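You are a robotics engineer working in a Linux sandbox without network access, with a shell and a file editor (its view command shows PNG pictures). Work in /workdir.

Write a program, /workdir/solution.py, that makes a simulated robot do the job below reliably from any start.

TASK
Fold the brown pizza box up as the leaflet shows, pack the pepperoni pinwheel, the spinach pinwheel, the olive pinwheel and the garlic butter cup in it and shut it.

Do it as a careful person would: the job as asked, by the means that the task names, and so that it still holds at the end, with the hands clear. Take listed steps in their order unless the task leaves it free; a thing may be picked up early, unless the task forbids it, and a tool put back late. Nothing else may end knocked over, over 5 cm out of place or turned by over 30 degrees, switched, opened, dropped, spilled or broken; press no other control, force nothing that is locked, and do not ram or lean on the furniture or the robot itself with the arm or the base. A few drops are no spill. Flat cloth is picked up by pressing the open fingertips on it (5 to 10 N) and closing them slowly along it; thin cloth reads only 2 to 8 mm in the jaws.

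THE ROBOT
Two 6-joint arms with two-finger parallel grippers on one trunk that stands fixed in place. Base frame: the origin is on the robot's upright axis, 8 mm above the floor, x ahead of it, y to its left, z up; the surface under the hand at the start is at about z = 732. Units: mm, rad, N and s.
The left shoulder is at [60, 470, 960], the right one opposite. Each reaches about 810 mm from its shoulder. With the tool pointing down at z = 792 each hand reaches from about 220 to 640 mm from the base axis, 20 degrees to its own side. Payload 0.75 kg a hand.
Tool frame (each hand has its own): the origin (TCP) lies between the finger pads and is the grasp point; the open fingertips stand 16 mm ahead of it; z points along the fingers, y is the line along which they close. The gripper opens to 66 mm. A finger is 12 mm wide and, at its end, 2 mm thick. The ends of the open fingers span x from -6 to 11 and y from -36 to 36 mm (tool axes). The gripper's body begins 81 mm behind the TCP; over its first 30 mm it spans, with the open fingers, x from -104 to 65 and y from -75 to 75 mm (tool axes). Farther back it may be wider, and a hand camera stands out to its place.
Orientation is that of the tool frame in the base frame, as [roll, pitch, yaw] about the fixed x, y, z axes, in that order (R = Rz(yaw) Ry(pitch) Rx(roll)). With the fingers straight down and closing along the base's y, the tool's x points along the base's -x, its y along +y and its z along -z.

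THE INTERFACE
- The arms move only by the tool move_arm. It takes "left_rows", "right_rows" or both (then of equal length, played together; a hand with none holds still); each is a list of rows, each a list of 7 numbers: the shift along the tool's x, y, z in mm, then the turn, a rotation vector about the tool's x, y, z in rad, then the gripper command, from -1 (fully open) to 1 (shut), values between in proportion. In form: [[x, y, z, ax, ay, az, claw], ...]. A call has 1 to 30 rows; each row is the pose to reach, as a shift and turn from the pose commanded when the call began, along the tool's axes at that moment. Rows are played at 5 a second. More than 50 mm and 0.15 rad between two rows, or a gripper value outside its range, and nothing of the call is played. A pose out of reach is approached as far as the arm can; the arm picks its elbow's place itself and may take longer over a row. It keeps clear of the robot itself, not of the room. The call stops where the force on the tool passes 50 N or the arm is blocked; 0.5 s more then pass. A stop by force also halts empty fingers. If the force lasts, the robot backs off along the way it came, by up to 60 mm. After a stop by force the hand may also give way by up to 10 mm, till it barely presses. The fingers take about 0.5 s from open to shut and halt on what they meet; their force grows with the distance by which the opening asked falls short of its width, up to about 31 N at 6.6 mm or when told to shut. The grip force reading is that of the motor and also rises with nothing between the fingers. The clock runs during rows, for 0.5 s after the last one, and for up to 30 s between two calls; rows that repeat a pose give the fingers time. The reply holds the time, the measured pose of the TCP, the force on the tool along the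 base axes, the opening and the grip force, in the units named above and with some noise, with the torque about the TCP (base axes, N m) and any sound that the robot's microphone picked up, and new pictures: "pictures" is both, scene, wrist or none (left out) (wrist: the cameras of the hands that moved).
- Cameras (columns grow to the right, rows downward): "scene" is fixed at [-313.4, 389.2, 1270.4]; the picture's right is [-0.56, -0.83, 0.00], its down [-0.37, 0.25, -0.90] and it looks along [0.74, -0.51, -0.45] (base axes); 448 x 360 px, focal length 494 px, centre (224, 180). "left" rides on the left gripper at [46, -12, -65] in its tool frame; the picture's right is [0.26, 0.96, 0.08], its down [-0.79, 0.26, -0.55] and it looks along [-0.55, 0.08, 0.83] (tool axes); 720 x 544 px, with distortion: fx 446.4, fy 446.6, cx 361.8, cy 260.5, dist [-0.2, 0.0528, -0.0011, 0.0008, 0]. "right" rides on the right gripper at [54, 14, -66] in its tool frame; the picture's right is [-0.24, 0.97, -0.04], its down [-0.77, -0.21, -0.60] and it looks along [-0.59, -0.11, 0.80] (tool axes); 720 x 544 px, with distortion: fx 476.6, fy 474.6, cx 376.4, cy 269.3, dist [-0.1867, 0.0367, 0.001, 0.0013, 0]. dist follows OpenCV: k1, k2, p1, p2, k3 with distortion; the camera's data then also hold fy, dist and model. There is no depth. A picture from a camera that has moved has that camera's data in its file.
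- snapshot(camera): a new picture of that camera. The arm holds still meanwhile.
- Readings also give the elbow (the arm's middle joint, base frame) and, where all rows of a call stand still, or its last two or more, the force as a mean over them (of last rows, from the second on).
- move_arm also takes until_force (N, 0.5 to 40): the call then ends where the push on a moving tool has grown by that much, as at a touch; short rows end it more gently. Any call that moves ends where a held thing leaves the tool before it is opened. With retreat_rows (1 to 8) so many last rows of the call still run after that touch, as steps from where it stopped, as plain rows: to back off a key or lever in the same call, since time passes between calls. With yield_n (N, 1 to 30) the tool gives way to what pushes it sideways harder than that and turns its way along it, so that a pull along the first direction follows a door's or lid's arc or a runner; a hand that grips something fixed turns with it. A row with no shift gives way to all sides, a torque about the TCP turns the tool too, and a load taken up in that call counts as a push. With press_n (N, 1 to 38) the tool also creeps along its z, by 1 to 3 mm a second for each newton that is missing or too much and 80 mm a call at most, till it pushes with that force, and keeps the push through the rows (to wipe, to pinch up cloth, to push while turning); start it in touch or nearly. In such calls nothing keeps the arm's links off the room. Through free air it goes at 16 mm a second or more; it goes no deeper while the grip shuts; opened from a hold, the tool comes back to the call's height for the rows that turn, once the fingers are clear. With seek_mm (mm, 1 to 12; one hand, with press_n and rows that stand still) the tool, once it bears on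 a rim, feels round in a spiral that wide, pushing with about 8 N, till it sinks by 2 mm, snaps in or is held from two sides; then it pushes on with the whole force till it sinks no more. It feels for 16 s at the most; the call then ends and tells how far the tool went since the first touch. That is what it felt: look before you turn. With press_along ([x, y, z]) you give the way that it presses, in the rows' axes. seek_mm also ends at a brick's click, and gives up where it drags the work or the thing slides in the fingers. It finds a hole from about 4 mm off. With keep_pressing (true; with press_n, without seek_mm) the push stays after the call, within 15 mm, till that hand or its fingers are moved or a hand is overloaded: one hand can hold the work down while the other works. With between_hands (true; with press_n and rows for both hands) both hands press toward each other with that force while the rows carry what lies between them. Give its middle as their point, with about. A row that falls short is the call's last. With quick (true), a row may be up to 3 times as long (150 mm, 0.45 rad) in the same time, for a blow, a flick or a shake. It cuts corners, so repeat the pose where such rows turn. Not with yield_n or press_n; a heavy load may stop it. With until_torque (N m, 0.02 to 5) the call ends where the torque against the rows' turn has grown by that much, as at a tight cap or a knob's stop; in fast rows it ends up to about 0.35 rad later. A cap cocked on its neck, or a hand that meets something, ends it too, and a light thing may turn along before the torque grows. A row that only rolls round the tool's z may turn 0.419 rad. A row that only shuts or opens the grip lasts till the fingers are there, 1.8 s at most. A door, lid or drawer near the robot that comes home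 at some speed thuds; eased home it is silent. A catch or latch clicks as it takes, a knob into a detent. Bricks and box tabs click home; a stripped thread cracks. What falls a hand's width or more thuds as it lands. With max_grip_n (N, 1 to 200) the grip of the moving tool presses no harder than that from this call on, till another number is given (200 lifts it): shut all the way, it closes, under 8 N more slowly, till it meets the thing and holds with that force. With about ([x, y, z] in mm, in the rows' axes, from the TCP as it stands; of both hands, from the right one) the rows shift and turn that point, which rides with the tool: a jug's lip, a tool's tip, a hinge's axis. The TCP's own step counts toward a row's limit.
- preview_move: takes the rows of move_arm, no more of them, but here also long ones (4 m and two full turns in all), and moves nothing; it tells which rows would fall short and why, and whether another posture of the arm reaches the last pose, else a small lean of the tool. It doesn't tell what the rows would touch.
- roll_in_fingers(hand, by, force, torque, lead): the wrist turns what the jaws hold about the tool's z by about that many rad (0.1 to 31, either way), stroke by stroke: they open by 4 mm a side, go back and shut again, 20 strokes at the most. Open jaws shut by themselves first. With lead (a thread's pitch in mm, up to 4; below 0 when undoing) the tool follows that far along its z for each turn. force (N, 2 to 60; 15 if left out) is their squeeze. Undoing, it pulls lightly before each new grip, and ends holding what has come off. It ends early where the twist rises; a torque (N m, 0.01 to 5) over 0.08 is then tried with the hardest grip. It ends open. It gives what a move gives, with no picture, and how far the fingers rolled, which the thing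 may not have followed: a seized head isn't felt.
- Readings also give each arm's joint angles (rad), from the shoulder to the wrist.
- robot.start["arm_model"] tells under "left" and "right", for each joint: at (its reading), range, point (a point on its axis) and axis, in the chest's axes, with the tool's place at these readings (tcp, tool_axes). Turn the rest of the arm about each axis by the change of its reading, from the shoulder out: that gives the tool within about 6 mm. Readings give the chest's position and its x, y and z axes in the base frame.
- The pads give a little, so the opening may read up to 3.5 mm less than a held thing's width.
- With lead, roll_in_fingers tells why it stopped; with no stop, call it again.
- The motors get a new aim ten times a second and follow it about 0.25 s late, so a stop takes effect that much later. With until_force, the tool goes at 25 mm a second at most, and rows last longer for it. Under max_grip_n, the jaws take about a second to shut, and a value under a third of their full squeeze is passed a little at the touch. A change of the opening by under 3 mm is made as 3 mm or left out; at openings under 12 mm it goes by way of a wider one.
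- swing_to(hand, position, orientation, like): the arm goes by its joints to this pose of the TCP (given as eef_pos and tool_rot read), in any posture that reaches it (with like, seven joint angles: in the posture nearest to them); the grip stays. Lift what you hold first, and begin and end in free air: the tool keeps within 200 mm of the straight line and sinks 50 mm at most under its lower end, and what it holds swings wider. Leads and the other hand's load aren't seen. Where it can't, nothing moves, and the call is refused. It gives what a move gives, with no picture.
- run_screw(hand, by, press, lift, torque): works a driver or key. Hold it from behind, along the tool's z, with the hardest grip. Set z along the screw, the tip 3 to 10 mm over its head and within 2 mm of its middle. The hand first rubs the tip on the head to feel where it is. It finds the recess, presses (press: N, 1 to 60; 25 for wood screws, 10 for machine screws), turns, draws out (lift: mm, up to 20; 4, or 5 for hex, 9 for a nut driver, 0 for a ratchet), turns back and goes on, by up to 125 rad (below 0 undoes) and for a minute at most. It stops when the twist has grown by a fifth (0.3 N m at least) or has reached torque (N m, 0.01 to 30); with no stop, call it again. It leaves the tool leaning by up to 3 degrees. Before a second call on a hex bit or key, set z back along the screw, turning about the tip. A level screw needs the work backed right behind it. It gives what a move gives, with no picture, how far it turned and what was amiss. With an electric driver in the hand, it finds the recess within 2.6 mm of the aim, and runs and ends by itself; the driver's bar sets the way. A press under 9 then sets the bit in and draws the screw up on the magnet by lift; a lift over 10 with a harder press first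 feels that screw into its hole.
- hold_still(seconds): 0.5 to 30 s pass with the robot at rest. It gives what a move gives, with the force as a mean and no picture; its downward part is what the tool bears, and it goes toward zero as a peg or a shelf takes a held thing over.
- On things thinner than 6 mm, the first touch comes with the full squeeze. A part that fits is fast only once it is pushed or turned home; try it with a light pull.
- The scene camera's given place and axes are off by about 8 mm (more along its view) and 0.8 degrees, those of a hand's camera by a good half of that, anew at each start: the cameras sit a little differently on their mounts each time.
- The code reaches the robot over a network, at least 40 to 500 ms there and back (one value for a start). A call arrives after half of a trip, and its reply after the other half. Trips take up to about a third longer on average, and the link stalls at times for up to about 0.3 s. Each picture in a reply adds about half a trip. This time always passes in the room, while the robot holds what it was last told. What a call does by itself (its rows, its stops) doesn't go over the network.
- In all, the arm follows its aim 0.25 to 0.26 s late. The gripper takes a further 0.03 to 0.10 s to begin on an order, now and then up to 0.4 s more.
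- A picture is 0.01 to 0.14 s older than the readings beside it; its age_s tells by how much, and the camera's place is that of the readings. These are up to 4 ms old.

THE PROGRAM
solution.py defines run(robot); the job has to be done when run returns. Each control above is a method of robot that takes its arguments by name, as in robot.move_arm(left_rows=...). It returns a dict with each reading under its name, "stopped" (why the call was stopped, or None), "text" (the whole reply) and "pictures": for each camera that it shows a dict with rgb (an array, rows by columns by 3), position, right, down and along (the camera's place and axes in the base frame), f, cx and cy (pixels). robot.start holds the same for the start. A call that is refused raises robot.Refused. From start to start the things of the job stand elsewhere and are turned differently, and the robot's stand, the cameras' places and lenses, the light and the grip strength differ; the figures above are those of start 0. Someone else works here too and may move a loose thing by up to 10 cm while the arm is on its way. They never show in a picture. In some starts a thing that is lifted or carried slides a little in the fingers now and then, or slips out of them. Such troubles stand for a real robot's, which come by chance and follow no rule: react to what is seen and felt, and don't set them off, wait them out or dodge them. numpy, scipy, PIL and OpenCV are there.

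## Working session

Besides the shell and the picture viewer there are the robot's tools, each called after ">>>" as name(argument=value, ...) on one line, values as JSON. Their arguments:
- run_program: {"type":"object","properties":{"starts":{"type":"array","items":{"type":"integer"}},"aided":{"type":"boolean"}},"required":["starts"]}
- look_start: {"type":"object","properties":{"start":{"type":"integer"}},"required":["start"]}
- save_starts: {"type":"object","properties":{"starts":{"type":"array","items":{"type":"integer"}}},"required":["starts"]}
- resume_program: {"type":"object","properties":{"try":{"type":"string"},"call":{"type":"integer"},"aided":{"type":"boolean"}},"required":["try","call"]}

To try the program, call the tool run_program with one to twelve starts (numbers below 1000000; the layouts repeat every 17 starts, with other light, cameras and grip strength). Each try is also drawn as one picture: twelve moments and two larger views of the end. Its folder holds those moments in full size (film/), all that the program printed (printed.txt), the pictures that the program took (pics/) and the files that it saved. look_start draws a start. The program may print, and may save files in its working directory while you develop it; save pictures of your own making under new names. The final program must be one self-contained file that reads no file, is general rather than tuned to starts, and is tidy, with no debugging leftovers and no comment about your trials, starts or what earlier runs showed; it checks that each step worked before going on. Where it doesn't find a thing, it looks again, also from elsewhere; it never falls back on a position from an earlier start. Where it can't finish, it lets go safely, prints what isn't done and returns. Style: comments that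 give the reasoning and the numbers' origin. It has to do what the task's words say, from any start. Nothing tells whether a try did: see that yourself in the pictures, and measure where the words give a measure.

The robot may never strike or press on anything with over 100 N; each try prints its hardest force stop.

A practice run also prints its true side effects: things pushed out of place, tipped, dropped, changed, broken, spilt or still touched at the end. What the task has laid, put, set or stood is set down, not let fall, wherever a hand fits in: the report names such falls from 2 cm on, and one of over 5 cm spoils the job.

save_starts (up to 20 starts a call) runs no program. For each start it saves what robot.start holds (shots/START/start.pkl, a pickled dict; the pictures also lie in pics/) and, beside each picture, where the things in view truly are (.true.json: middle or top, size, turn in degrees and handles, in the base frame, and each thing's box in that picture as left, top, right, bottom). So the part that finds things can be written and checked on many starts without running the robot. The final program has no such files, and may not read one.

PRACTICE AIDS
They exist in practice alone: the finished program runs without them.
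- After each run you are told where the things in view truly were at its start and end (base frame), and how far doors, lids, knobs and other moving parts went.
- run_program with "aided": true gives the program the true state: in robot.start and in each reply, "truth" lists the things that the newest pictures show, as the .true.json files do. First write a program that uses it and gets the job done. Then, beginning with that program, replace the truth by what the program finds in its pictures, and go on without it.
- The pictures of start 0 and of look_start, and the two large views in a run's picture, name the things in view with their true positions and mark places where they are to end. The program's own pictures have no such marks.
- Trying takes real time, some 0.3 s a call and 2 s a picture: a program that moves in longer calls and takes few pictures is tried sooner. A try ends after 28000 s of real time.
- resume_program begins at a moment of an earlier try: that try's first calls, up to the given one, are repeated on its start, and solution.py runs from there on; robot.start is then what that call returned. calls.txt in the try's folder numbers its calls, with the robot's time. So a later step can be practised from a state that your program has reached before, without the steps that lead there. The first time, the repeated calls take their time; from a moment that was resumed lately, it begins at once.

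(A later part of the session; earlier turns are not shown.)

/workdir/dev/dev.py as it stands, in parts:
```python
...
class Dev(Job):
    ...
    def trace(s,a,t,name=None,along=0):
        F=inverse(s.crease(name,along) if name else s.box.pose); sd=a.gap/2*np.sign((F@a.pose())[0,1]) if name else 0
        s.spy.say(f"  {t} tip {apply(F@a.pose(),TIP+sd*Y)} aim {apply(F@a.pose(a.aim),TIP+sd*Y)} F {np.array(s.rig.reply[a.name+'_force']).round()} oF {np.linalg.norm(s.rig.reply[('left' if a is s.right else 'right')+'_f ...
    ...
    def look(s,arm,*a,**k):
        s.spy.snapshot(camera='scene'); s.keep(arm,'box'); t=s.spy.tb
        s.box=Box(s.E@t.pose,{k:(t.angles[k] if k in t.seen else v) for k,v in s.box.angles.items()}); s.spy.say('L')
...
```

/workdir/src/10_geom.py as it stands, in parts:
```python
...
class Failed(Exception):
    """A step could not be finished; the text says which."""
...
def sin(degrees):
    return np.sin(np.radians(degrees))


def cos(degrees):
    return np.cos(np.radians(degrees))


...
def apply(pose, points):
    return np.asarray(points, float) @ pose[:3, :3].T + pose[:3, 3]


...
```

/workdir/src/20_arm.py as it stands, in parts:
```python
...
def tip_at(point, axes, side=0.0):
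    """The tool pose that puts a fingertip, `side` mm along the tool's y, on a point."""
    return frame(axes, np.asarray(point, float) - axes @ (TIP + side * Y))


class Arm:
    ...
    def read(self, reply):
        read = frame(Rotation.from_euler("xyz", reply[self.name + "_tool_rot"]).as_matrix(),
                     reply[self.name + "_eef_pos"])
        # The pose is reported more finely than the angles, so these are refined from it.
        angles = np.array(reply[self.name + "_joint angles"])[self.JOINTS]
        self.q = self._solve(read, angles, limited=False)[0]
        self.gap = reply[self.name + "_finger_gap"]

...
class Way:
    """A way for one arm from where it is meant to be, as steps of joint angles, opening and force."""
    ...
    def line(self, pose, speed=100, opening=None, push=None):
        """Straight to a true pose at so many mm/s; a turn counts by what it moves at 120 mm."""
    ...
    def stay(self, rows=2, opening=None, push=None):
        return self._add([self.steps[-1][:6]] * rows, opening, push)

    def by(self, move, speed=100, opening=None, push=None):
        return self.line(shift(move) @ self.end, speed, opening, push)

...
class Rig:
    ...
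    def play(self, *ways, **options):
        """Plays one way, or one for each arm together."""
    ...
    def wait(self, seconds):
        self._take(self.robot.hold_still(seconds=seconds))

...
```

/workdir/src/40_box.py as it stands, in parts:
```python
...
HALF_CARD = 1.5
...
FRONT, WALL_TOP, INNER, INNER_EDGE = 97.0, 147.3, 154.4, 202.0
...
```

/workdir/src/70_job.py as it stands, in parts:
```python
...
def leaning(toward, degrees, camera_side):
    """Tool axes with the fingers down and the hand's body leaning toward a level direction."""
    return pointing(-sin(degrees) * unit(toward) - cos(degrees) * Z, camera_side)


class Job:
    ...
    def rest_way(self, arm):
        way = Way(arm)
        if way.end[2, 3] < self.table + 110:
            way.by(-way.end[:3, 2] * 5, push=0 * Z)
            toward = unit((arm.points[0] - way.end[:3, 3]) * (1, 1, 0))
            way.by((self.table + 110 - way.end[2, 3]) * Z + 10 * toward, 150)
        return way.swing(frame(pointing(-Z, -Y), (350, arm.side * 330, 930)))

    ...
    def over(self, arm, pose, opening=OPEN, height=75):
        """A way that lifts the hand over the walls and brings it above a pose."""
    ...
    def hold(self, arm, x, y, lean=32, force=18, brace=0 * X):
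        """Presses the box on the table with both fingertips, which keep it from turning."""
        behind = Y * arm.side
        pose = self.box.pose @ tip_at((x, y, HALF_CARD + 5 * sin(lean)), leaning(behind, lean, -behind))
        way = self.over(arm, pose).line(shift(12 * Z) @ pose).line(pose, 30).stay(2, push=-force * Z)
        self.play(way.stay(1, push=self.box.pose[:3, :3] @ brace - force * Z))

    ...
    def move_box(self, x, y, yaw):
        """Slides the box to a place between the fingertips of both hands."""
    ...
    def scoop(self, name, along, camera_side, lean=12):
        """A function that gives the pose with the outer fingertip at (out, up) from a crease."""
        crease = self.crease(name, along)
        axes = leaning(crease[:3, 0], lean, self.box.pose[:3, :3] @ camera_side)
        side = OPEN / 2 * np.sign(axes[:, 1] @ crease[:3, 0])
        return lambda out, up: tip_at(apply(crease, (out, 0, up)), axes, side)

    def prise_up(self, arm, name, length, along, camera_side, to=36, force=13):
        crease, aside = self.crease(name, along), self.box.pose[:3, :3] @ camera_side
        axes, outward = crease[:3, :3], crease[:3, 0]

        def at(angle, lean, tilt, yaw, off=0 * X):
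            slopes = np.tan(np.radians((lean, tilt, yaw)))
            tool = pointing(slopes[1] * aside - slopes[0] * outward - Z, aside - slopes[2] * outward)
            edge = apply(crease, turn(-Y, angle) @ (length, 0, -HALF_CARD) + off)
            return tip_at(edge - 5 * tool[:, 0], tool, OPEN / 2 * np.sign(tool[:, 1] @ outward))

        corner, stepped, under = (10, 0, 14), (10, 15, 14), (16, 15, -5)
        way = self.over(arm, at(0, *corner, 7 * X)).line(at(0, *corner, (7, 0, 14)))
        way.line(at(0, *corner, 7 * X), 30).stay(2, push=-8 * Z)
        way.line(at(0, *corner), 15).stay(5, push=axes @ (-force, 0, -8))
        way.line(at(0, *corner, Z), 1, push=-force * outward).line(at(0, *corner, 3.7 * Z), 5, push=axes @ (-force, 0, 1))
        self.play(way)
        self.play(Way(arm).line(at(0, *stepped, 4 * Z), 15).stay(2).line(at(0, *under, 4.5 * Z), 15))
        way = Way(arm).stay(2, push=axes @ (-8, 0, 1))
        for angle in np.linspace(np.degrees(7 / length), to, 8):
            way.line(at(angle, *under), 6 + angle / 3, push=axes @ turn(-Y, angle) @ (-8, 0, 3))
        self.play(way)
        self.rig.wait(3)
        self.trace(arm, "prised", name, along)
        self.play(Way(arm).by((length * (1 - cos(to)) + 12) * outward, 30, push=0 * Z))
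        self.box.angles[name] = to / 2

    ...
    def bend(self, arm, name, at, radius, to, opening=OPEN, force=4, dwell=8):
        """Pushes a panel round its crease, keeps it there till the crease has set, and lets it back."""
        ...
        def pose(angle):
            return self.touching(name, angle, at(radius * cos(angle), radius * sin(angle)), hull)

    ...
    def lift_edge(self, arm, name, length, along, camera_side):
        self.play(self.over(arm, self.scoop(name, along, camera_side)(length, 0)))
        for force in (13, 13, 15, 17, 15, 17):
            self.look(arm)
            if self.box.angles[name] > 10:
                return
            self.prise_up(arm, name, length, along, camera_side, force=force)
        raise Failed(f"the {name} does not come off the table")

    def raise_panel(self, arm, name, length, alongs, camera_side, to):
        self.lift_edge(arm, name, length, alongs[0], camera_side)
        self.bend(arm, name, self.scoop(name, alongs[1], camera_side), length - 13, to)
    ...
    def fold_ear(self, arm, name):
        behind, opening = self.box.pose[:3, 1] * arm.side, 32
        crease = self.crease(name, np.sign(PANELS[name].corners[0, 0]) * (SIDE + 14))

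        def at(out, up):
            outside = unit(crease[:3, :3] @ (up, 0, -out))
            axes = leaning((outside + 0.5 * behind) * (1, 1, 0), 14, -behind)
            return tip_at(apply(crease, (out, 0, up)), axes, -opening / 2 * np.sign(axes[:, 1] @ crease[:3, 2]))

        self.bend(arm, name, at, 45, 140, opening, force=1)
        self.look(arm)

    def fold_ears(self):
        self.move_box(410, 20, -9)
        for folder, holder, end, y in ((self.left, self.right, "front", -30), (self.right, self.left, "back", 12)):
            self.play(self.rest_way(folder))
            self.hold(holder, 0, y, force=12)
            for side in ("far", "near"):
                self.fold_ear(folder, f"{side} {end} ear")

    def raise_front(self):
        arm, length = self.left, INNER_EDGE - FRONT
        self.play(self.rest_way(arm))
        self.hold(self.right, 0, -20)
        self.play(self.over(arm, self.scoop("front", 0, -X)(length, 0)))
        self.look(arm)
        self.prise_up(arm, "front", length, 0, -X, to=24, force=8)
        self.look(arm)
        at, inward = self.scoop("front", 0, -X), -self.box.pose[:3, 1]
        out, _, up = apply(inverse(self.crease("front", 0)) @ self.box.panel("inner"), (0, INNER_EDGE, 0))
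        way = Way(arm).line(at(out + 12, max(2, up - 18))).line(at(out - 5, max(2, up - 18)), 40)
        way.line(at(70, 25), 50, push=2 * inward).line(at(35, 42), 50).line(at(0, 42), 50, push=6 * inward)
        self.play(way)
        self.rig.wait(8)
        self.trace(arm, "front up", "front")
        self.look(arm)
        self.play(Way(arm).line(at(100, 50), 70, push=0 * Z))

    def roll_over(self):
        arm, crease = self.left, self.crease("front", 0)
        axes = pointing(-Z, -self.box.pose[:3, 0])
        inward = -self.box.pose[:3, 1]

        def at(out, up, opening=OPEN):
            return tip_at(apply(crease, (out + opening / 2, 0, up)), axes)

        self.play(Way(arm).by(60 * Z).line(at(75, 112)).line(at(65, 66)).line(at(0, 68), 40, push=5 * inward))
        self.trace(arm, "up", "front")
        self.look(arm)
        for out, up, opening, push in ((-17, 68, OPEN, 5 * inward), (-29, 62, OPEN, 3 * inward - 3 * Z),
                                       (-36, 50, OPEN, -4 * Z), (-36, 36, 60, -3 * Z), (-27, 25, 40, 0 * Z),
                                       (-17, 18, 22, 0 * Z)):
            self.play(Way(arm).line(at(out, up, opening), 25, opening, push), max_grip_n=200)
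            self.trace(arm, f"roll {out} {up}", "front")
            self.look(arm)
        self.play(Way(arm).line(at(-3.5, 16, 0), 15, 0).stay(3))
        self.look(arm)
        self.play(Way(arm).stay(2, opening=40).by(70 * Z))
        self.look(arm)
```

View /workdir/start0/pics/000_scene.png

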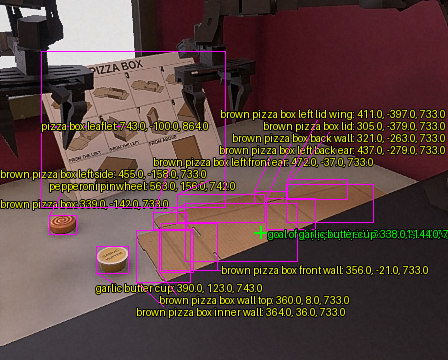

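View /workdir/runs/033_start7/film.png

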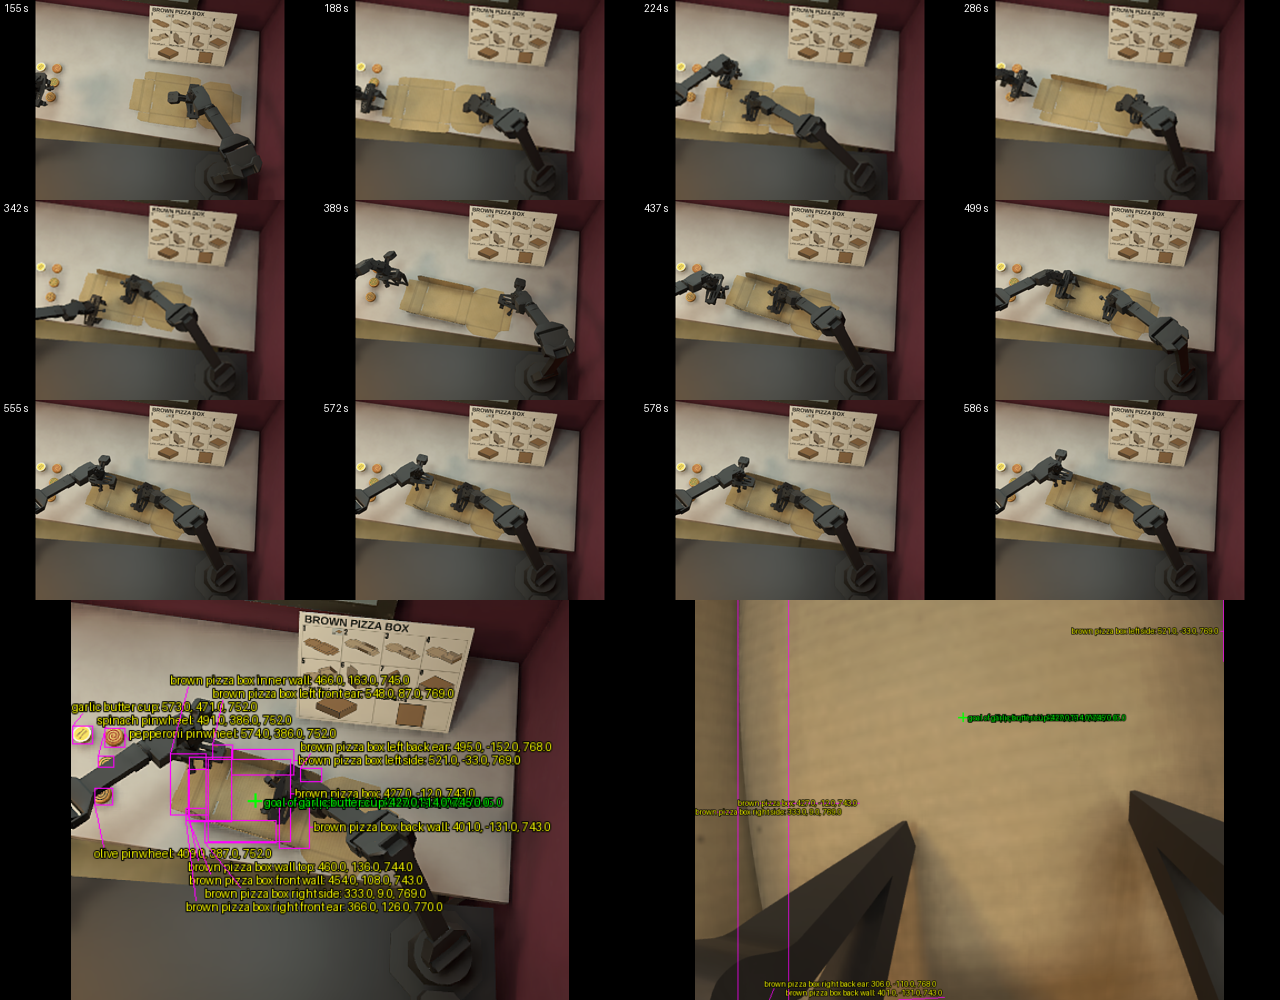

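```bash
cd /workdir && ./pr . 220 | head -70
```

```text
== runs/033_start7
STEP fold_ears call 140
[4 371s] L | 451 29 743 yaw -10 fS=79 fFE=-1 fBE=-1 nS=78
[7 387s] moved tip [11.9 -339.8 1.2] aim [15. -338.3 3. ] F [6. -3. -1.] oF 9 gap 66 | 413 17 744 yaw -9 fS=79 fFE=-1 fBE?-1 nS?78
[7 387s] moved tip [12.1 171.6 15.9] aim [15. 173.4 15.5] F [9. 3. 2.] oF 7 gap 65 | 413 17 744 yaw -9 fS=79 fFE=-1 fBE?-1 nS?78
[10 389s] L | 413 17 744 yaw -9 fS=79 fFE=-1 fBE?-1 nS=78
[16 422s] pushed to 140 tip [-24.6 -126.4 27.8] aim [-23.1 -123. 28.5] F [-7. 7. 0.] oF 17 gap 0 | 413 17 743 yaw -9 inner=1 fS=80 fBE=-1 nS=78
[19 425s] L | 413 17 743 yaw -9 inner=1 fS=80 fBE=-1 nS=78
 # 22 ['stops so far: 1, the hardest at 50 N', 'stopped (right hand): the force on the tool passed its limit at 50 N (the readings are from after the stop); the commanded pose is now the measured one']
[22 434s] pushed to 140 tip [9.4 120.4 46.4] aim [-23.2 123. 28.3] F [2. -2. 0.] oF 2 gap 0 | 427 -12 743 yaw -12 top=1 inner=1 fS=79 fBE=-1 nS=94 nFE=29
 # 23 ['stops so far: 1, the hardest at 50 N']
[25 437s] L | 428 -12 743 yaw -13 top=1 inner=1 fS=79 fBE=-1 nS=78 nFE=15
 # 26 ['stops so far: 1, the hardest at 50 N']
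 # 27 ['stops so far: 1, the hardest at 50 N']
 # 28 ['stops so far: 1, the hardest at 50 N']
 # 29 ['stops so far: 1, the hardest at 50 N']
 # 30 ['stops so far: 1, the hardest at 50 N']
 # 31 ['stops so far: 1, the hardest at 50 N']
 # 32 ['stops so far: 1, the hardest at 50 N']
[32 476s] pushed to 140 tip [-23.4 154.8 18.1] aim [-23.1 123. 28.5] F [-7. -6. 1.] oF 15 gap 0 | 428 -12 743 yaw -13 top=1 inner=1 fS=79 fBE=-1 nS=78 nFE=15
 # 33 ['stops so far: 1, the hardest at 50 N']
[35 478s] L | 428 -12 743 yaw -13 top=1 inner=1 fS=79 fBE=-1 nS=78 nFE=15
 # 36 ['stops so far: 1, the hardest at 50 N']
 # 37 ['stops so far: 1, the hardest at 50 N']
 # 38 ['stops so far: 1, the hardest at 50 N']
[38 496s] pushed to 140 tip [-27.6 -144.2 44.9] aim [-23.2 -123. 28.3] F [-4. -6. 1.] oF 15 gap 0 | 428 -12 743 yaw -13 top=1 inner=1 fS=79 fBE=-1 nS=78 nFE=15 nBE=-1
 # 39 ['stops so far: 1, the hardest at 50 N']
[41 498s] L | 428 -12 743 yaw -13 top=1 inner=1 fS=79 fBE?-1 nS=78 nFE=15 nBE=-1
 # 42 ['stops so far: 1, the hardest at 50 N']
STEP raise_front call 180
 # 43 ['stops so far: 1, the hardest at 50 N']
 # 44 ['stops so far: 1, the hardest at 50 N']
 # 45 ['stops so far: 1, the hardest at 50 N']
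[47 514s] L | 427 -12 743 yaw -13 top=1 inner=1 fS=79 fBE=-1 nS=78 nFE=15 nBE=-1
 # 48 ['stops so far: 1, the hardest at 50 N']
 # 49 ['stops so far: 1, the hardest at 50 N']
 # 50 ['stops so far: 1, the hardest at 50 N']
 # 51 ['stops so far: 1, the hardest at 50 N']
 # 52 ['stops so far: 1, the hardest at 50 N']
[52 539s] prised tip [121.7 -12. 51.4] aim [95.8 -4.8 40.3] F [0. -0. -3.] oF 9 gap 66 | 427 -12 743 yaw -13 top=1 inner=1 fS=79 fBE=-1 nS=78 nFE=15 nBE=-1
 # 53 ['stops so far: 1, the hardest at 50 N']
[55 541s] L | 427 -12 743 yaw -13 top=1 inner=1 fS=79 fBE=-1 nS=78 nFE=15 nBE=-1
 # 56 ['stops so far: 1, the hardest at 50 N']
 # 57 ['stops so far: 1, the hardest at 50 N']
[57 555s] front up tip [32.7 -11.9 51.6] aim [0. 0. 42.] F [-2. 2. 2.] oF 7 gap 66 | 427 -12 743 yaw -13 top=1 inner=1 fS=79 fBE=-1 nS=78 nFE=15 nBE=-1
[59 555s] L | 427 -12 743 yaw -13 top=1 inner=1 fS=79 fBE=-1 nS=78 nFE=15 nBE=-1
 # 60 ['stops so far: 1, the hardest at 50 N']
 # 61 ['stops so far: 1, the hardest at 50 N']
STEP roll_over call 199
 # 62 ['stops so far: 1, the hardest at 50 N']
[62 564s] up tip [101.7 -10.5 78.4] aim [66. 0. 68.] F [-7. 6. 0.] oF 7 gap 66 | 427 -12 743 yaw -13 top=1 inner=1 fS=79 fBE=-1 nS=78 nFE=15 nBE=-1
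[64 564s] L | 427 -12 743 yaw -13 top=1 inner=1 fS=79 fBE=-1 nS=78 nFE=15 nBE=-1
 # 65 ['stops so far: 1, the hardest at 50 N']
[65 567s] roll -17 68 tip [83.4 -11.9 78.1] aim [49. 0. 68.] F [-6. 6. 1.] oF 8 gap 66 | 427 -12 743 yaw -13 top=1 inner=1 fS=79 fBE=-1 nS=78 nFE=15 nBE=-1
[67 567s] L | 427 -12 743 yaw -13 top=1 inner=1 fS=79 fBE=-1 nS=78 nFE=15 nBE=-1
 # 68 ['stops so far: 1, the hardest at 50 N']
[68 569s] roll -29 62 tip [78. -11.5 65.6] aim [37. 0. 62.] F [-7. 6. 1.] oF 7 gap 66 | 427 -12 743 yaw -13 top=1 inner=1 fS=79 fBE=-1 nS=78 nFE=15 nBE=-1
[70 569s] L | 427 -12 743 yaw -13 top=1 inner=1 fS=79 fBE=-1 nS=78 nFE=15 nBE=-1
 # 71 ['stops so far: 1, the hardest at 50 N']
[71 571s] roll -36 50 tip [77.4 -12.3 51.3] aim [30. 0. 50.] F [-6. 6. 1.] oF 8 gap 66 | 427 -12 743 yaw -13 top=1 inner=1 fS=79 fBE=-1 nS=78 nFE=15 nBE=-1
[73 571s] L | 427 -12 743 yaw -13 top=1 inner=1 fS=79 fBE=-1 nS=78 nFE=15 nBE=-1
 # 74 ['stops so far: 1, the hardest at 50 N']
[74 574s] roll -36 36 tip [70.6 -16.1 41.3] aim [23.9 0. 36. ] F [-1. 1. 2.] oF 8 gap 60 | 427 -12 743 yaw -13 top=1 inner=1 fS=79 fBE=-1 nS=78 nFE=15 nBE=-1
[76 574s] L | 427 -12 743 yaw -13 top=1 inner=1 fS=79 fBE=-1 nS=78 nFE=15 nBE=-1
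 # 77 ['stops so far: 1, the hardest at 50 N']
[77 576s] roll -27 25 tip [59.1 -17.8 33. ] aim [13. 0. 25.] F [2. -2. 2.] oF 8 gap 40 | 427 -12 743 yaw -13 top=1 inner=1 fS=79 fBE=-1 nS=78 nFE=15 nBE=-1
[79 576s] L | 427 -12 743 yaw -13 top=1 inner=1 fS=79 fBE=-1 nS=78 nFE=15 nBE=-1
 # 80 ['stops so far: 1, the hardest at 50 N']
[80 578s] roll -17 18 tip [52. -15.3 26. ] aim [5.1 0. 18. ] F [0. -0. 2.] oF 9 gap 22 | 427 -12 743 yaw -13 top=1 inner=1 fS=79 fBE=-1 nS=78 nFE=15 nBE=-1
[82 578s] L | 427 -12 743 yaw -13 top=1 inner=1 fS=79 fBE=-1 nS=78 nFE=15 nBE=-1
```

```bash
cd /workdir && python3 - <<'E'
s=open('src/70_job.py').read()
s=s.replace("self.move_box(410, 20, -9)","self.move_box(392, 0, 0)")
s=s.replace("""        self.bend(arm, name, at, 45, 140, opening, force=1)
        self.look(arm)
""","""        self.bend(arm, name, at, 45, 140, opening, force=1)
        self.look(arm)
        if self.box.angles[name] < 65:
            raise Failed(f"the {name} does not stay folded")
""")
open('src/70_job.py','w').write(s)
E
./mk fold_ears,raise_front,roll_over 032_start7 raise_sides && ./mock
```

```text
resume runs/032_start7 138
fold_ears
   move_box:678 fold_ears:797  l:inner r:flap
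   move_box:682 fold_ears:797  l:inner r:flap
   bend:749 fold_ear:791  l:fFE
   bend:749 fold_ear:791  l:nFE
   bend:749 fold_ear:791 {'hands': 16.83, 'leaf': 3.07} r:fBE
   bend:756 fold_ear:791 {'hands': 16.83}
   bend:749 fold_ear:791 {'hands': 16.58} r:nBE
   bend:756 fold_ear:791 {'hands': 16.58}
raise_front
   prise_up:717 raise_front:810  l:inner
   prise_up:718 raise_front:810  l:inner
   prise_up:722 raise_front:810  l:inner
   raise_front:816 <module>:48  l:inner
roll_over
   roll_over:836 <module>:48 {'hands': 27.42}
   roll_over:839 <module>:48 {'hands': 27.42}
seconds 155.4
```

```bash
cd /workdir && sed -i 's/(self.right, self.left, "back", 12))/(self.right, self.left, "back", 26))/' src/70_job.py && ./mk fold_ears,raise_front,roll_over 032_start7 raise_sides && ./mock
```

```text
resume runs/032_start7 138
fold_ears
   move_box:678 fold_ears:797  l:inner r:flap
   move_box:682 fold_ears:797  l:inner r:flap
   bend:749 fold_ear:791  l:fFE
   bend:749 fold_ear:791  l:nFE
   hold:646 fold_ears:800  l:fFE l:nFE
   bend:749 fold_ear:791 {'leaf': 3.07} l:fFE l:nFE r:fBE
   bend:756 fold_ear:791  l:fFE l:nFE
   bend:749 fold_ear:791  l:fFE l:nFE r:nBE
   bend:756 fold_ear:791  l:fFE l:nFE
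raise_front
   raise_front:806 <module>:48  l:fFE l:nFE
   prise_up:717 raise_front:810  l:inner
   prise_up:718 raise_front:810  l:inner
   prise_up:722 raise_front:810  l:inner
   raise_front:816 <module>:48  l:inner
roll_over
   roll_over:836 <module>:48 {'hands': 27.42}
   roll_over:839 <module>:48 {'hands': 27.42}
seconds 155.4
```

>>> resume_program(try="runs/032_start7", call=138, aided=true)

```text
start 7: the program ran to its end; ended at 599 s after 89 calls; force stops 0; side effects: side order is still touched; picture: runs/034_start7/film.png
truly, at the start (base frame, mm): brown pizza box middle [450.0, -235.0, 743.0], turned 176.0 degrees; pepperoni pinwheel middle [432.0, 153.0, 752.0], turned 10.0 degrees; brown pizza box inside top [450.0, -237.0, 745.0], turned 176.0 degrees; spinach pinwheel middle [550.0, 144.0, 752.0], turned 178.0 degrees; olive pinwheel middle [624.0, 138.0, 752.0], turned 91.0 degrees; garlic butter cup middle [331.0, 94.0, 752.0], turned -84.0 degrees; brown pizza box right side middle [333.0, -227.0, 743.0], turned to 0.0 degrees (shut 90.0, open 0.0); brown pizza box back wall middle [441.0, -357.0, 743.0], turned to -0.0 degrees (shut 90.0, open 0.0); brown pizza box front wall middle [459.0, -113.0, 743.0], turned to -0.0 degrees (shut 90.0, open 0.0); brown pizza box left side middle [567.0, -244.0, 743.0], turned to 0.0 degrees (shut 90.0, open 0.0); brown pizza box right back ear middle [325.0, -348.0, 743.0], turned to 0.0 degrees (shut 90.0, open 0.0); brown pizza box right front ear middle [342.0, -105.0, 743.0], turned to -0.0 degrees (shut 90.0, open 0.0); brown pizza box wall top middle [461.0, -85.0, 743.0], turned to -0.0 degrees (shut 90.0, open 0.0); brown pizza box left back ear middle [558.0,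 -365.0, 743.0], turned to 0.0 degrees (shut 90.0, open 0.0); brown pizza box inner wall middle [463.0, -56.0, 743.0], turned to 0.0 degrees (shut 90.0, open 0.0); brown pizza box left front ear middle [576.0, -122.0, 743.0], turned to -0.0 degrees (shut 90.0, open 0.0)
truly, at the end (base frame, mm): brown pizza box middle [394.0, -4.0, 743.0], turned -180.0 degrees; pepperoni pinwheel middle [574.0, 386.0, 752.0], turned 41.0 degrees; brown pizza box inside top [394.0, -5.0, 745.0], turned -180.0 degrees; spinach pinwheel middle [491.0, 386.0, 752.0], turned -159.0 degrees; olive pinwheel middle [409.0, 387.0, 752.0], turned 138.0 degrees; garlic butter cup middle [573.0, 471.0, 752.0], turned -31.0 degrees; brown pizza box back wall middle [395.0, -126.0, 743.0], turned to 0.0 degrees (shut 90.0, open 0.0); brown pizza box right back ear middle [324.0, -100.0, 776.0], turned to 84.4 degrees (shut 90.0, open 0.0); brown pizza box left front ear middle [464.0, 94.0, 776.0], turned to 81.5 degrees (shut 90.0, open 0.0); brown pizza box right front ear middle [323.0, 93.0, 776.0], turned to 82.2 degrees (shut 90.0, open 0.0); brown pizza box left side middle [493.0, -3.0, 768.0], turned to 74.2 degrees (shut 90.0, open 0.0); brown pizza box right side middle [296.0, -4.0, 768.0], turned to 74.7 degrees (shut 90.0, open 0.0); brown pizza box front wall middle [394.0, 119.0, 744.0], turned to 0.3 degrees (shut 90.0, open 0.0); brown pizza box wall top middle [393.0, 148.0, 744.0], turned to -0.3 degrees (shut 90.0, open 0.0); brown pizza box inner wall middle [393.0, 176.0, 744.0], turned to -0.3 degrees (shut 90.0, open 0.0); brown pizza box lid middle [395.0, -243.0, 744.0], turned to -0.0 degrees (shut 90.0, open 0.0)
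truly, parts that move: brown pizza box right side turns from 90 (shut) to 0 (open) degrees: 0 at the start, 0 to 78.2 on the way, 74.7 at the end; brown pizza box back wall turns from 90 (shut) to 0 (open) degrees: -0 at the start, -0 to -0 on the way, 0 at the end; brown pizza box front wall turns from 90 (shut) to 0 (open) degrees: -0 at the start, -0 to 13 on the way, 0.3 at the end; brown pizza box left side turns from 90 (shut) to 0 (open) degrees: 0 at the start, 0 to 79 on the way, 74.2 at the end; brown pizza box right back ear turns from 90 (shut) to 0 (open) degrees: 0 at the start, 0 to 142.5 on the way, 84.4 at the end; brown pizza box right front ear turns from 90 (shut) to 0 (open) degrees: -0 at the start, -0 to 139 on the way, 82.2 at the end; brown pizza box wall top turns from 90 (shut) to 0 (open) degrees: -0 at the start, -0.3 to 13.5 on the way, -0.3 at the end; brown pizza box left back ear turns from 90 (shut) to 0 (open) degrees: 0 at the start, -0.9 to 139.4 on the way, 82.5 at the end
```

```bash
cd /workdir && ./pr . 200 | head -40
```

```text
== runs/034_start7
STEP fold_ears call 140
[4 371s] L | 451 29 743 yaw -10 fS=79 fFE=-1 fBE=-1 nS=78
[7 389s] moved tip [13.9 -341.7 1.1] aim [15. -338.2 3. ] F [4. -2. -4.] oF 7 gap 64 | 393 -4 744 yaw 0 fS=79 fFE=-1 fBE?-1 nS?78
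[7 389s] moved tip [10.8 171.3 15.3] aim [15. 173.4 15.5] F [6. 3. 3.] oF 6 gap 65 | 393 -4 744 yaw 0 fS=79 fFE=-1 fBE?-1 nS?78
[10 391s] L | 393 -4 744 yaw 0 fS=79 fFE=-1 fBE?-1 nS?78
[16 425s] pushed to 140 tip [-31.2 -107.8 33.5] aim [-29.8 -105. 34.3] F [-5. 7. 2.] oF 15 gap 32 | 393 -3 743 yaw 0 fS=77 fFE=138 fBE=-1 nS=78
[19 428s] L | 393 -3 743 yaw 0 fS=75 fFE=82 fBE=-1 nS=78
[22 446s] pushed to 140 tip [-30.2 106.5 33.3] aim [-30.1 105.1 34. ] F [-4. 6. 1.] oF 16 gap 32 | 393 -3 743 yaw 0 fS=75 fFE=82 fBE=-1 nS=76 nFE=139
[25 449s] L | 393 -3 743 yaw 0 fS=75 fFE=82 fBE=-1 nS=76 nFE=82
[32 487s] pushed to 140 tip [-29.2 93. 63.3] aim [-30.8 92.4 63.3] F [-4. -5. 1.] oF 18 gap 33 | 393 -3 743 yaw 0 fS=77 fFE=82 fBE=139 nS=76 nFE=82
[35 490s] L | 393 -3 743 yaw 0 fS=74 fFE=82 fBE=82 nS=76 nFE=82
[38 508s] pushed to 140 tip [-32.4 -105.8 30.8] aim [-30.7 -105.2 32.9] F [-5. -6. 1.] oF 18 gap 33 | 393 -3 743 yaw 0 fS=74 fFE=82 fBE=82 nS=76 nFE=82 nBE=142
[41 512s] L | 393 -3 743 yaw 0 fS=74 fFE=82 fBE=82 nS=75 nFE=82 nBE=84
STEP raise_front call 180
[47 527s] L | 393 -3 743 yaw 0 fS=74 fFE=82 fBE=82 nS=75 nFE=82 nBE=84
[52 552s] prised tip [91.2 -3.3 42.2] aim [95.8 -4.8 40.3] F [-1. 7. -2.] oF 27 gap 66 | 394 -4 743 yaw 0 front=13 top=14 inner=12 fS=74 fFE=82 fBE=82 nS=75 nFE=82 nBE=84
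[55 553s] L | 394 -4 743 yaw 0 fS=74 fFE=82 fBE=82 nS=75 nFE=82 nBE=84
[57 567s] front up tip [-10. 3.9 47.4] aim [0. 0. 42.] F [-5. 6. 0.] oF 24 gap 66 | 394 -4 743 yaw 0 fS=74 fFE=82 fBE=82 nS=75 nFE=82 nBE=84
[59 567s] L | 394 -4 743 yaw 0 fS=74 fFE=82 fBE=82 nS=75 nFE=82 nBE=84
STEP roll_over call 199
[62 576s] up tip [58.6 4.2 70.6] aim [66. 0. 68.] F [-5. 6. 1.] oF 23 gap 66 | 394 -4 743 yaw 0 fS=74 fFE=82 fBE=82 nS=75 nFE=82 nBE=84
[64 576s] L | 394 -4 743 yaw 0 fS=74 fFE=82 fBE=82 nS=75 nFE=82 nBE=84
[65 579s] roll -17 68 tip [41.3 3.3 71.5] aim [49. 0. 68.] F [-5. 6. 0.] oF 22 gap 66 | 394 -4 743 yaw 0 fS=74 fFE=82 fBE=82 nS=75 nFE=82 nBE=84
[67 579s] L | 394 -4 743 yaw 0 fS=74 fFE=82 fBE=82 nS=75 nFE=82 nBE=84
[68 581s] roll -29 62 tip [33.7 3.8 59.9] aim [37. 0. 62.] F [-4. 6. 1.] oF 22 gap 66 | 394 -4 743 yaw 0 fS=74 fFE=82 fBE=82 nS=75 nFE=82 nBE=84
[70 581s] L | 394 -4 743 yaw 0 fS=74 fFE=82 fBE=82 nS=75 nFE=82 nBE=84
[71 584s] roll -36 50 tip [32.8 2.3 45.3] aim [30. 0. 50.] F [-5. 5. 3.] oF 23 gap 66 | 394 -4 743 yaw 0 fS=74 fFE=82 fBE=82 nS=75 nFE=82 nBE=84
[73 584s] L | 394 -4 743 yaw 0 fS=74 fFE=82 fBE=82 nS=75 nFE=82 nBE=84
[74 586s] roll -36 36 tip [26.4 1.6 33.9] aim [24.2 0. 36. ] F [-4. 5. 2.] oF 22 gap 60 | 394 -4 743 yaw 0 fS=74 fFE=82 fBE=82 nS=75 nFE=82 nBE=84
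[76 586s] L | 394 -4 743 yaw 0 fS=74 fFE=82 fBE=82 nS=75 nFE=82 nBE=84
[77 588s] roll -27 25 tip [10.7 -1.4 27.3] aim [13. 0. 25.] F [0. 1. 2.] oF 22 gap 40 | 394 -4 743 yaw 0 fS=74 fFE=82 fBE=82 nS=75 nFE=82 nBE=84
[79 588s] L | 394 -4 743 yaw 0 fS=74 fFE=82 fBE=82 nS=75 nFE=82 nBE=84
[80 590s] roll -17 18 tip [4.6 1.2 18.7] aim [5.2 0. 18. ] F [0. -1. 3.] oF 22 gap 22 | 394 -4 743 yaw 0 fS=74 fFE=82 fBE=82 nS=75 nFE=82 nBE=84
[82 590s] L | 394 -4 743 yaw 0 fS=74 fFE=82 fBE=82 nS=75 nFE=82 nBE=84
[85 593s] L | 394 -4 743 yaw 0 fS=74 fFE=82 fBE=82 nS=75 nFE=82 nBE=84
[88 596s] L | 394 -4 743 yaw 0 fS=74 fFE=82 fBE=82 nS=75 nFE=82 nBE=84
[89 598s] END | 394 -4 743 yaw 0 fS=74 fFE=82 fBE=82 nS=75 nFE=82 nBE=84
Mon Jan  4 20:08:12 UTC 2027
```

```bash
cd /workdir && python3 - <<'E'
s=open('src/70_job.py').read()
s=s.replace("""        self.play(way)
        self.rig.wait(3)
        self.trace(arm, "prised", name, along)
        self.play(Way(arm).by((length * (1 - cos(to)) + 12) * outward, 30, push=0 * Z))
        self.box.angles[name] = to / 2
""","""        self.play(way)
        self.trace(arm, "prised", name, along)
""")
s=s.replace("""            self.prise_up(arm, name, length, along, camera_side, force=force)
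""","""            self.prise_up(arm, name, length, along, camera_side, force=force)
            self.rig.wait(3)
            self.play(Way(arm).by(22 * self.crease(name, along)[:3, 0], 30, push=0 * Z))
            self.box.angles[name] = 18
""")
s=s.replace('"back", 26))','"back", 20))')
i=s.index("    def raise_front")
s=s[:i]+'''    def raise_front(self):
        arm, length = self.left, INNER_EDGE - FRONT
        self.play(self.rest_way(arm))
        self.hold(self.right, 0, -25)
        self.play(self.over(arm, self.scoop("front", 0, -X)(length, 0)))
        self.look(arm)
        self.prise_up(arm, "front", length, 0, -X, to=20, force=10)
        at, inward = self.scoop("front", 0, -X, 38), -self.box.pose[:3, 1]
        self.play(Way(arm).line(at(98 * cos(32), 98 * sin(32)), 30, push=1 * inward))
        self.look(arm)
        self.play(Way(arm).line(at(32, 24), 40))
        self.look(arm)
        self.play(Way(arm).line(at(18, 36), 40, push=3 * inward).line(at(HALF_CARD, 40), 40, push=5 * inward))
        self.rig.wait(8)
        self.trace(arm, "front up", "front")
        self.look(arm)
        self.play(Way(arm).line(at(60, 60), 70, push=0 * Z).line(at(140, 80)))
        self.look(arm)

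    def roll_over(self):
        arm, crease = self.left, self.crease("front", 0)
        inward = -crease[:3, 0]

        def at(out, up, opening=34, lean=15):
            axes = leaning(-inward, lean, -self.box.pose[:3, 0])
            return tip_at(apply(crease, (out, 0, up)), axes, opening / 2 * np.sign(axes[:, 1] @ inward))

        way = Way(arm).line(at(100, 70), opening=34).stay(1)
        for angle in (50, 60, 70, 80, 90):
            way.line(at(84 * cos(angle), 84 * sin(angle)), 50, push=2 * inward)
        self.play(way, max_grip_n=200)
        self.trace(arm, "up", "front")
        self.look(arm)
        for out, up, opening, lean, push in ((-16, 80, 34, 15, 3 * inward), (-27, 68, 34, 15, 3 * inward - 2 * Z),
                                       (-31, 52, 34, 15, 2 * inward - 4 * Z), (-31, 38, 34, 12, 2 * inward - 4 * Z),
                                       (-24, 26, 26, 6, 2 * inward - 3 * Z), (-16, 19, 18, 0, 2 * inward - 2 * Z)):
            self.play(Way(arm).line(at(out, up, opening, lean), 25, opening, push))
            self.trace(arm, f"roll {out} {up}", "front")
            self.look(arm)
        self.play(Way(arm).line(at(-3.5, 17, 0, 0), 15, 0).stay(5), max_grip_n=15)
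        self.trace(arm, "pinched", "front")
        self.look(arm)
        self.play(Way(arm).stay(2, opening=40, push=0 * Z).by(70 * Z), max_grip_n=200)
        self.look(arm)
'''
open('src/70_job.py','w').write(s)
E
./mk raise_front,roll_over 034_start7 fold_ears && ./mock
```

```text
resume runs/034_start7 180
raise_front
   raise_front:806 <module>:48  l:fFE l:nFE
   hold:646 raise_front:807  r:fBE r:nBE
   raise_front:808 <module>:48  r:fBE r:nBE
   prise_up:717 raise_front:810  l:inner r:fBE r:nBE
   prise_up:718 raise_front:810  l:inner r:fBE r:nBE
   prise_up:722 raise_front:810  l:inner r:fBE r:nBE
   raise_front:812 <module>:48  r:fBE r:nBE
   raise_front:814 <module>:48  r:fBE r:nBE
   raise_front:816 <module>:48  r:fBE r:nBE
   raise_front:820 <module>:48  r:fBE r:nBE
roll_over
   roll_over:834 <module>:48  r:fBE r:nBE
   roll_over:840 <module>:48  r:fBE r:nBE
   roll_over:840 <module>:48  r:fBE r:nBE
   roll_over:840 <module>:48  r:fBE r:nBE
   roll_over:840 <module>:48  r:fBE r:nBE
   roll_over:840 <module>:48  r:fBE r:nBE
   roll_over:840 <module>:48  r:fBE r:nBE
   roll_over:843 <module>:48  r:fBE r:nBE
   roll_over:846 <module>:48  r:fBE r:nBE
seconds 62.4
```

```bash
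cd /workdir && sed -i 's/self.hold(self.right, 0, -25)/self.hold(self.right, 0, -19)/' src/70_job.py && ./mk raise_front,roll_over 034_start7 fold_ears && ./mock | grep '{'
```

```text
resume runs/034_start7 180
   roll_over:840 <module>:48 {'hands': 26.25}
   roll_over:843 <module>:48 {'hands': 26.25}
```

>>> resume_program(try="runs/034_start7", call=180, aided=true)

```text
start 7: the program ran to its end; ended at 599 s after 53 calls; force stops 0; side effects: side order is still touched; side order inner is still touched; picture: runs/035_start7/film.png
truly, at the start (base frame, mm): brown pizza box middle [450.0, -235.0, 743.0], turned 176.0 degrees; pepperoni pinwheel middle [432.0, 153.0, 752.0], turned 10.0 degrees; brown pizza box inside top [450.0, -237.0, 745.0], turned 176.0 degrees; spinach pinwheel middle [550.0, 144.0, 752.0], turned 178.0 degrees; olive pinwheel middle [624.0, 138.0, 752.0], turned 91.0 degrees; garlic butter cup middle [331.0, 94.0, 752.0], turned -84.0 degrees; brown pizza box right side middle [333.0, -227.0, 743.0], turned to 0.0 degrees (shut 90.0, open 0.0); brown pizza box back wall middle [441.0, -357.0, 743.0], turned to -0.0 degrees (shut 90.0, open 0.0); brown pizza box front wall middle [459.0, -113.0, 743.0], turned to -0.0 degrees (shut 90.0, open 0.0); brown pizza box left side middle [567.0, -244.0, 743.0], turned to 0.0 degrees (shut 90.0, open 0.0); brown pizza box right back ear middle [325.0, -348.0, 743.0], turned to 0.0 degrees (shut 90.0, open 0.0); brown pizza box right front ear middle [342.0, -105.0, 743.0], turned to -0.0 degrees (shut 90.0, open 0.0); brown pizza box wall top middle [461.0, -85.0, 743.0], turned to -0.0 degrees (shut 90.0, open 0.0); brown pizza box left back ear middle [558.0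, -365.0, 743.0], turned to 0.0 degrees (shut 90.0, open 0.0); brown pizza box inner wall middle [463.0, -56.0, 743.0], turned to 0.0 degrees (shut 90.0, open 0.0); brown pizza box left front ear middle [576.0, -122.0, 743.0], turned to -0.0 degrees (shut 90.0, open 0.0)
truly, at the end (base frame, mm): brown pizza box middle [394.0, -4.0, 743.0], turned -180.0 degrees; pepperoni pinwheel middle [574.0, 386.0, 752.0], turned 41.0 degrees; brown pizza box inside top [394.0, -6.0, 745.0], turned -180.0 degrees; spinach pinwheel middle [491.0, 386.0, 752.0], turned -159.0 degrees; olive pinwheel middle [409.0, 387.0, 752.0], turned 138.0 degrees; garlic butter cup middle [573.0, 471.0, 752.0], turned -31.0 degrees; brown pizza box inner wall middle [394.0, 83.0, 817.0], turned to 3.3 degrees (shut 90.0, open 0.0); brown pizza box wall top middle [394.0, 102.0, 796.0], turned to 52.1 degrees (shut 90.0, open 0.0); brown pizza box front wall middle [394.0, 99.0, 769.0], turned to 76.7 degrees (shut 90.0, open 0.0); brown pizza box back wall middle [395.0, -126.0, 743.0], turned to 0.0 degrees (shut 90.0, open 0.0); brown pizza box right back ear middle [326.0, -100.0, 774.0], turned to 84.4 degrees (shut 90.0, open 0.0); brown pizza box left side middle [490.0, -3.0, 769.0], turned to 80.0 degrees (shut 90.0, open 0.0); brown pizza box right side middle [298.0, -4.0, 769.0], turned to 78.7 degrees (shut 90.0, open 0.0); brown pizza box lid middle [395.0, -243.0, 744.0], turned to -0.0 degrees (shut 90.0, open 0.0); brown pizza box left lid wing middle [503.0, -246.0, 744.0], turned to 0.0 degrees (shut 90.0, open 0.0); brown pizza box right lid wing middle [288.0, -247.0, 744.0], turned to 0.0 degrees (shut 90.0, open 0.0)
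truly, parts that move: brown pizza box right side turns from 90 (shut) to 0 (open) degrees: 0 at the start, 0 to 78.7 on the way, 78.7 at the end; brown pizza box back wall turns from 90 (shut) to 0 (open) degrees: -0 at the start, -0 to -0 on the way, 0 at the end; brown pizza box front wall turns from 90 (shut) to 0 (open) degrees: -0 at the start, -0 to 98.7 on the way, 76.7 at the end; brown pizza box left side turns from 90 (shut) to 0 (open) degrees: 0 at the start, 0 to 80 on the way, 80 at the end; brown pizza box right back ear turns from 90 (shut) to 0 (open) degrees: 0 at the start, 0 to 142.5 on the way, 84.4 at the end; brown pizza box right front ear turns from 90 (shut) to 0 (open) degrees: -0 at the start, -0 to 139 on the way, 116.8 at the end; brown pizza box wall top turns from 90 (shut) to 0 (open) degrees: -0 at the start, -0.1 to 75.7 on the way, 52.1 at the end; brown pizza box left back ear turns from 90 (shut) to 0 (open) degrees: 0 at the start, -0.9 to 139.4 on the way, 82.5 at the end
```

```bash
cd /workdir && ./pr . 200 | head -40
```

```text
== runs/035_start7
STEP raise_front call 182
[7 528s] L | 393 -3 743 yaw 0 fS=74 fFE=82 fBE=82 nS=75 nFE=82 nBE=84
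[11 548s] prised tip [94.9 -2.9 34.1] aim [98.4 -4.8 33.4] F [-2. 8. -3.] oF 25 gap 66 | 394 -4 743 yaw 0 front=10 top=12 inner=11 fS=74 fFE=82 fBE=82 nS=75 nFE=82 nBE=84
[14 551s] L | 394 -4 743 yaw 0 front=22 top=11 inner=10 fS=74 fFE=82 fBE=82 nS=75 nFE=82 nBE=84
[17 554s] L | 394 -4 743 yaw 0 front=37 top=5 inner=4 fS=74 fFE=82 fBE=82 nS=75 nFE=82 nBE=84
[19 566s] front up tip [0.3 2.4 41.2] aim [1.7 0.9 40.3] F [-2. 6. 0.] oF 24 gap 66 | 394 -4 743 yaw 0 front=87 top=1 inner=1 fS=74 fFE=89 fBE=82 nS=75 nFE=89 nBE=84
[21 566s] L | 394 -4 743 yaw 0 front=87 top=1 inner=1 fS=74 fFE=89 fBE=82 nS=75 nFE=89 nBE=84
[24 570s] L | 394 -4 743 yaw 0 front=49 top=1 inner=1 fS=74 fFE=82 fBE=82 nS=75 nFE=82 nBE=84
STEP roll_over call 205
[26 576s] up tip [32.1 1. 76.4] aim [32.8 0. 75.2] F [-4. 6. -1.] oF 24 gap 34 | 394 -4 743 yaw 0 front=88 top=4 inner=3 fS=74 fFE=89 fBE=82 nS=75 nFE=89 nBE=84
[28 576s] L | 394 -4 743 yaw 0 front=89 top=4 inner=3 fS=74 fFE=89 fBE=82 nS=75 nFE=89 nBE=84
[29 579s] roll -16 80 tip [15.4 1.1 74.2] aim [16.7 0. 71.2] F [-5. 7. 3.] oF 23 gap 34 | 394 -4 743 yaw 0 front=95 top=10 inner=8 fS=74 fFE=109 fBE=82 nS=74 nFE=109 nBE=84
[31 579s] L | 394 -4 743 yaw 0 front=95 top=10 inner=8 fS=74 fFE=109 fBE=82 nS=74 nFE=110 nBE=84
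[32 581s] roll -27 68 tip [2.6 0.5 65.3] aim [6. 0. 59.1] F [-3. 6. 6.] oF 22 gap 34 | 394 -4 743 yaw 0 front=97 top=28 inner=13 fS=72 fFE=116 fBE=82 nS=72 nFE=117 nBE=84
[34 581s] L | 394 -4 743 yaw 0 front=97 top=28 inner=13 fS=72 fFE=116 fBE=82 nS=72 nFE?117 nBE=84
[35 584s] roll -31 52 tip [-4.8 0.4 52.7] aim [2. 0. 43.2] F [-5. 7. 15.] oF 20 gap 34 | 394 -4 743 yaw 0 front=98 top=48 inner=14 fS=73 fFE=124 fBE=82 nS=72 nFE?117 nBE=84
[37 584s] L | 394 -4 743 yaw 0 front=98 top=49 inner=14 fS=73 fFE=126 fBE=82 nS=72 nFE?117 nBE=84
[38 586s] roll -31 38 tip [-6.3 0. 52.3] aim [2.1 0. 31. ] F [-14. 16. 25.] oF 19 gap 34 | 394 -4 743 yaw 0 front=99 top=51 inner=14 fS=74 fFE=128 fBE=82 nS=73 nFE?117 nBE=84
[40 586s] L | 394 -4 743 yaw 0 front=99 top=52 inner=14 fS=74 fFE=129 fBE=82 nS=74 nFE?117 nBE=84
[41 588s] roll -24 26 tip [-14.2 0.1 55.2] aim [1.5 0. 23.3] F [-15. 14. 29.] oF 20 gap 25 | 394 -4 743 yaw 0 front=99 top=55 inner=14 fS=75 fFE=131 fBE=82 nS=74 nFE?117 nBE=84
[43 588s] L | 394 -4 743 yaw 0 front=98 top=56 inner=14 fS=75 fFE=132 fBE=82 nS=75 nFE?117 nBE=84
[44 590s] roll -16 19 tip [-20.3 0.2 56.9] aim [2.7 0.2 19. ] F [-11. 7. 28.] oF 21 gap 18 | 394 -4 743 yaw 0 front=98 top=57 inner=14 fS=76 fFE=133 fBE=82 nS=75 nFE?117 nBE=84
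[46 590s] L | 394 -4 743 yaw 0 front=98 top=58 inner=14 fS=76 fFE=134 fBE=82 nS=76 nFE?117 nBE=84
[47 594s] pinched tip [-29. 0.3 56.7] aim [-3. 0.2 17. ] F [-2. -6. 18.] oF 23 gap 0 | 394 -4 743 yaw 0 front=87 top=75 inner=11 fS=79 fFE=127 fBE=82 nS=78 nFE?117 nBE=84
[49 594s] L | 394 -4 743 yaw 0 front=86 top=76 inner=11 fS=79 fFE?127 fBE=82 nS=78 nFE?117 nBE=84
[52 596s] L | 394 -4 743 yaw 0 front=77 top=52 inner=3 fS=80 fFE?127 fBE=82 nS=79 nFE?117 nBE=84
[53 599s] END | 394 -4 743 yaw 0 front=77 top=52 inner=3 fS=80 fFE?127 fBE=82 nS=79 nFE?117 nBE=84
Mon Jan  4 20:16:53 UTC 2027
```

```bash
cd /workdir && ls runs/035_start7/*.pkl | tr '\n' ' '; ./sheet 3 480 runs/035_start7/v0201* runs/035_start7/v0204* runs/035_start7/v0211* runs/035_start7/v0217* runs/035_start7/v0232* runs/035_start7/film/11*
```

```text
runs/035_start7/after_raise_front.pkl runs/035_start7/after_roll_over.pkl runs/035_start7/v0187_box.pkl runs/035_start7/v0194_box.pkl runs/035_start7/v0197_box.pkl runs/035_start7/v0201_box.pkl runs/035_start7/v0204_box.pkl runs/035_start7/v0208_box.pkl runs/035_start7/v0211_box.pkl runs/035_start7/v0214_box.pkl runs/035_start7/v0217_box.pkl runs/035_start7/v0220_box.pkl runs/035_start7/v0223_box.pkl runs/035_start7/v0226_box.pkl runs/035_start7/v0229_box.pkl runs/035_start7/v0232_box.pkl 
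```

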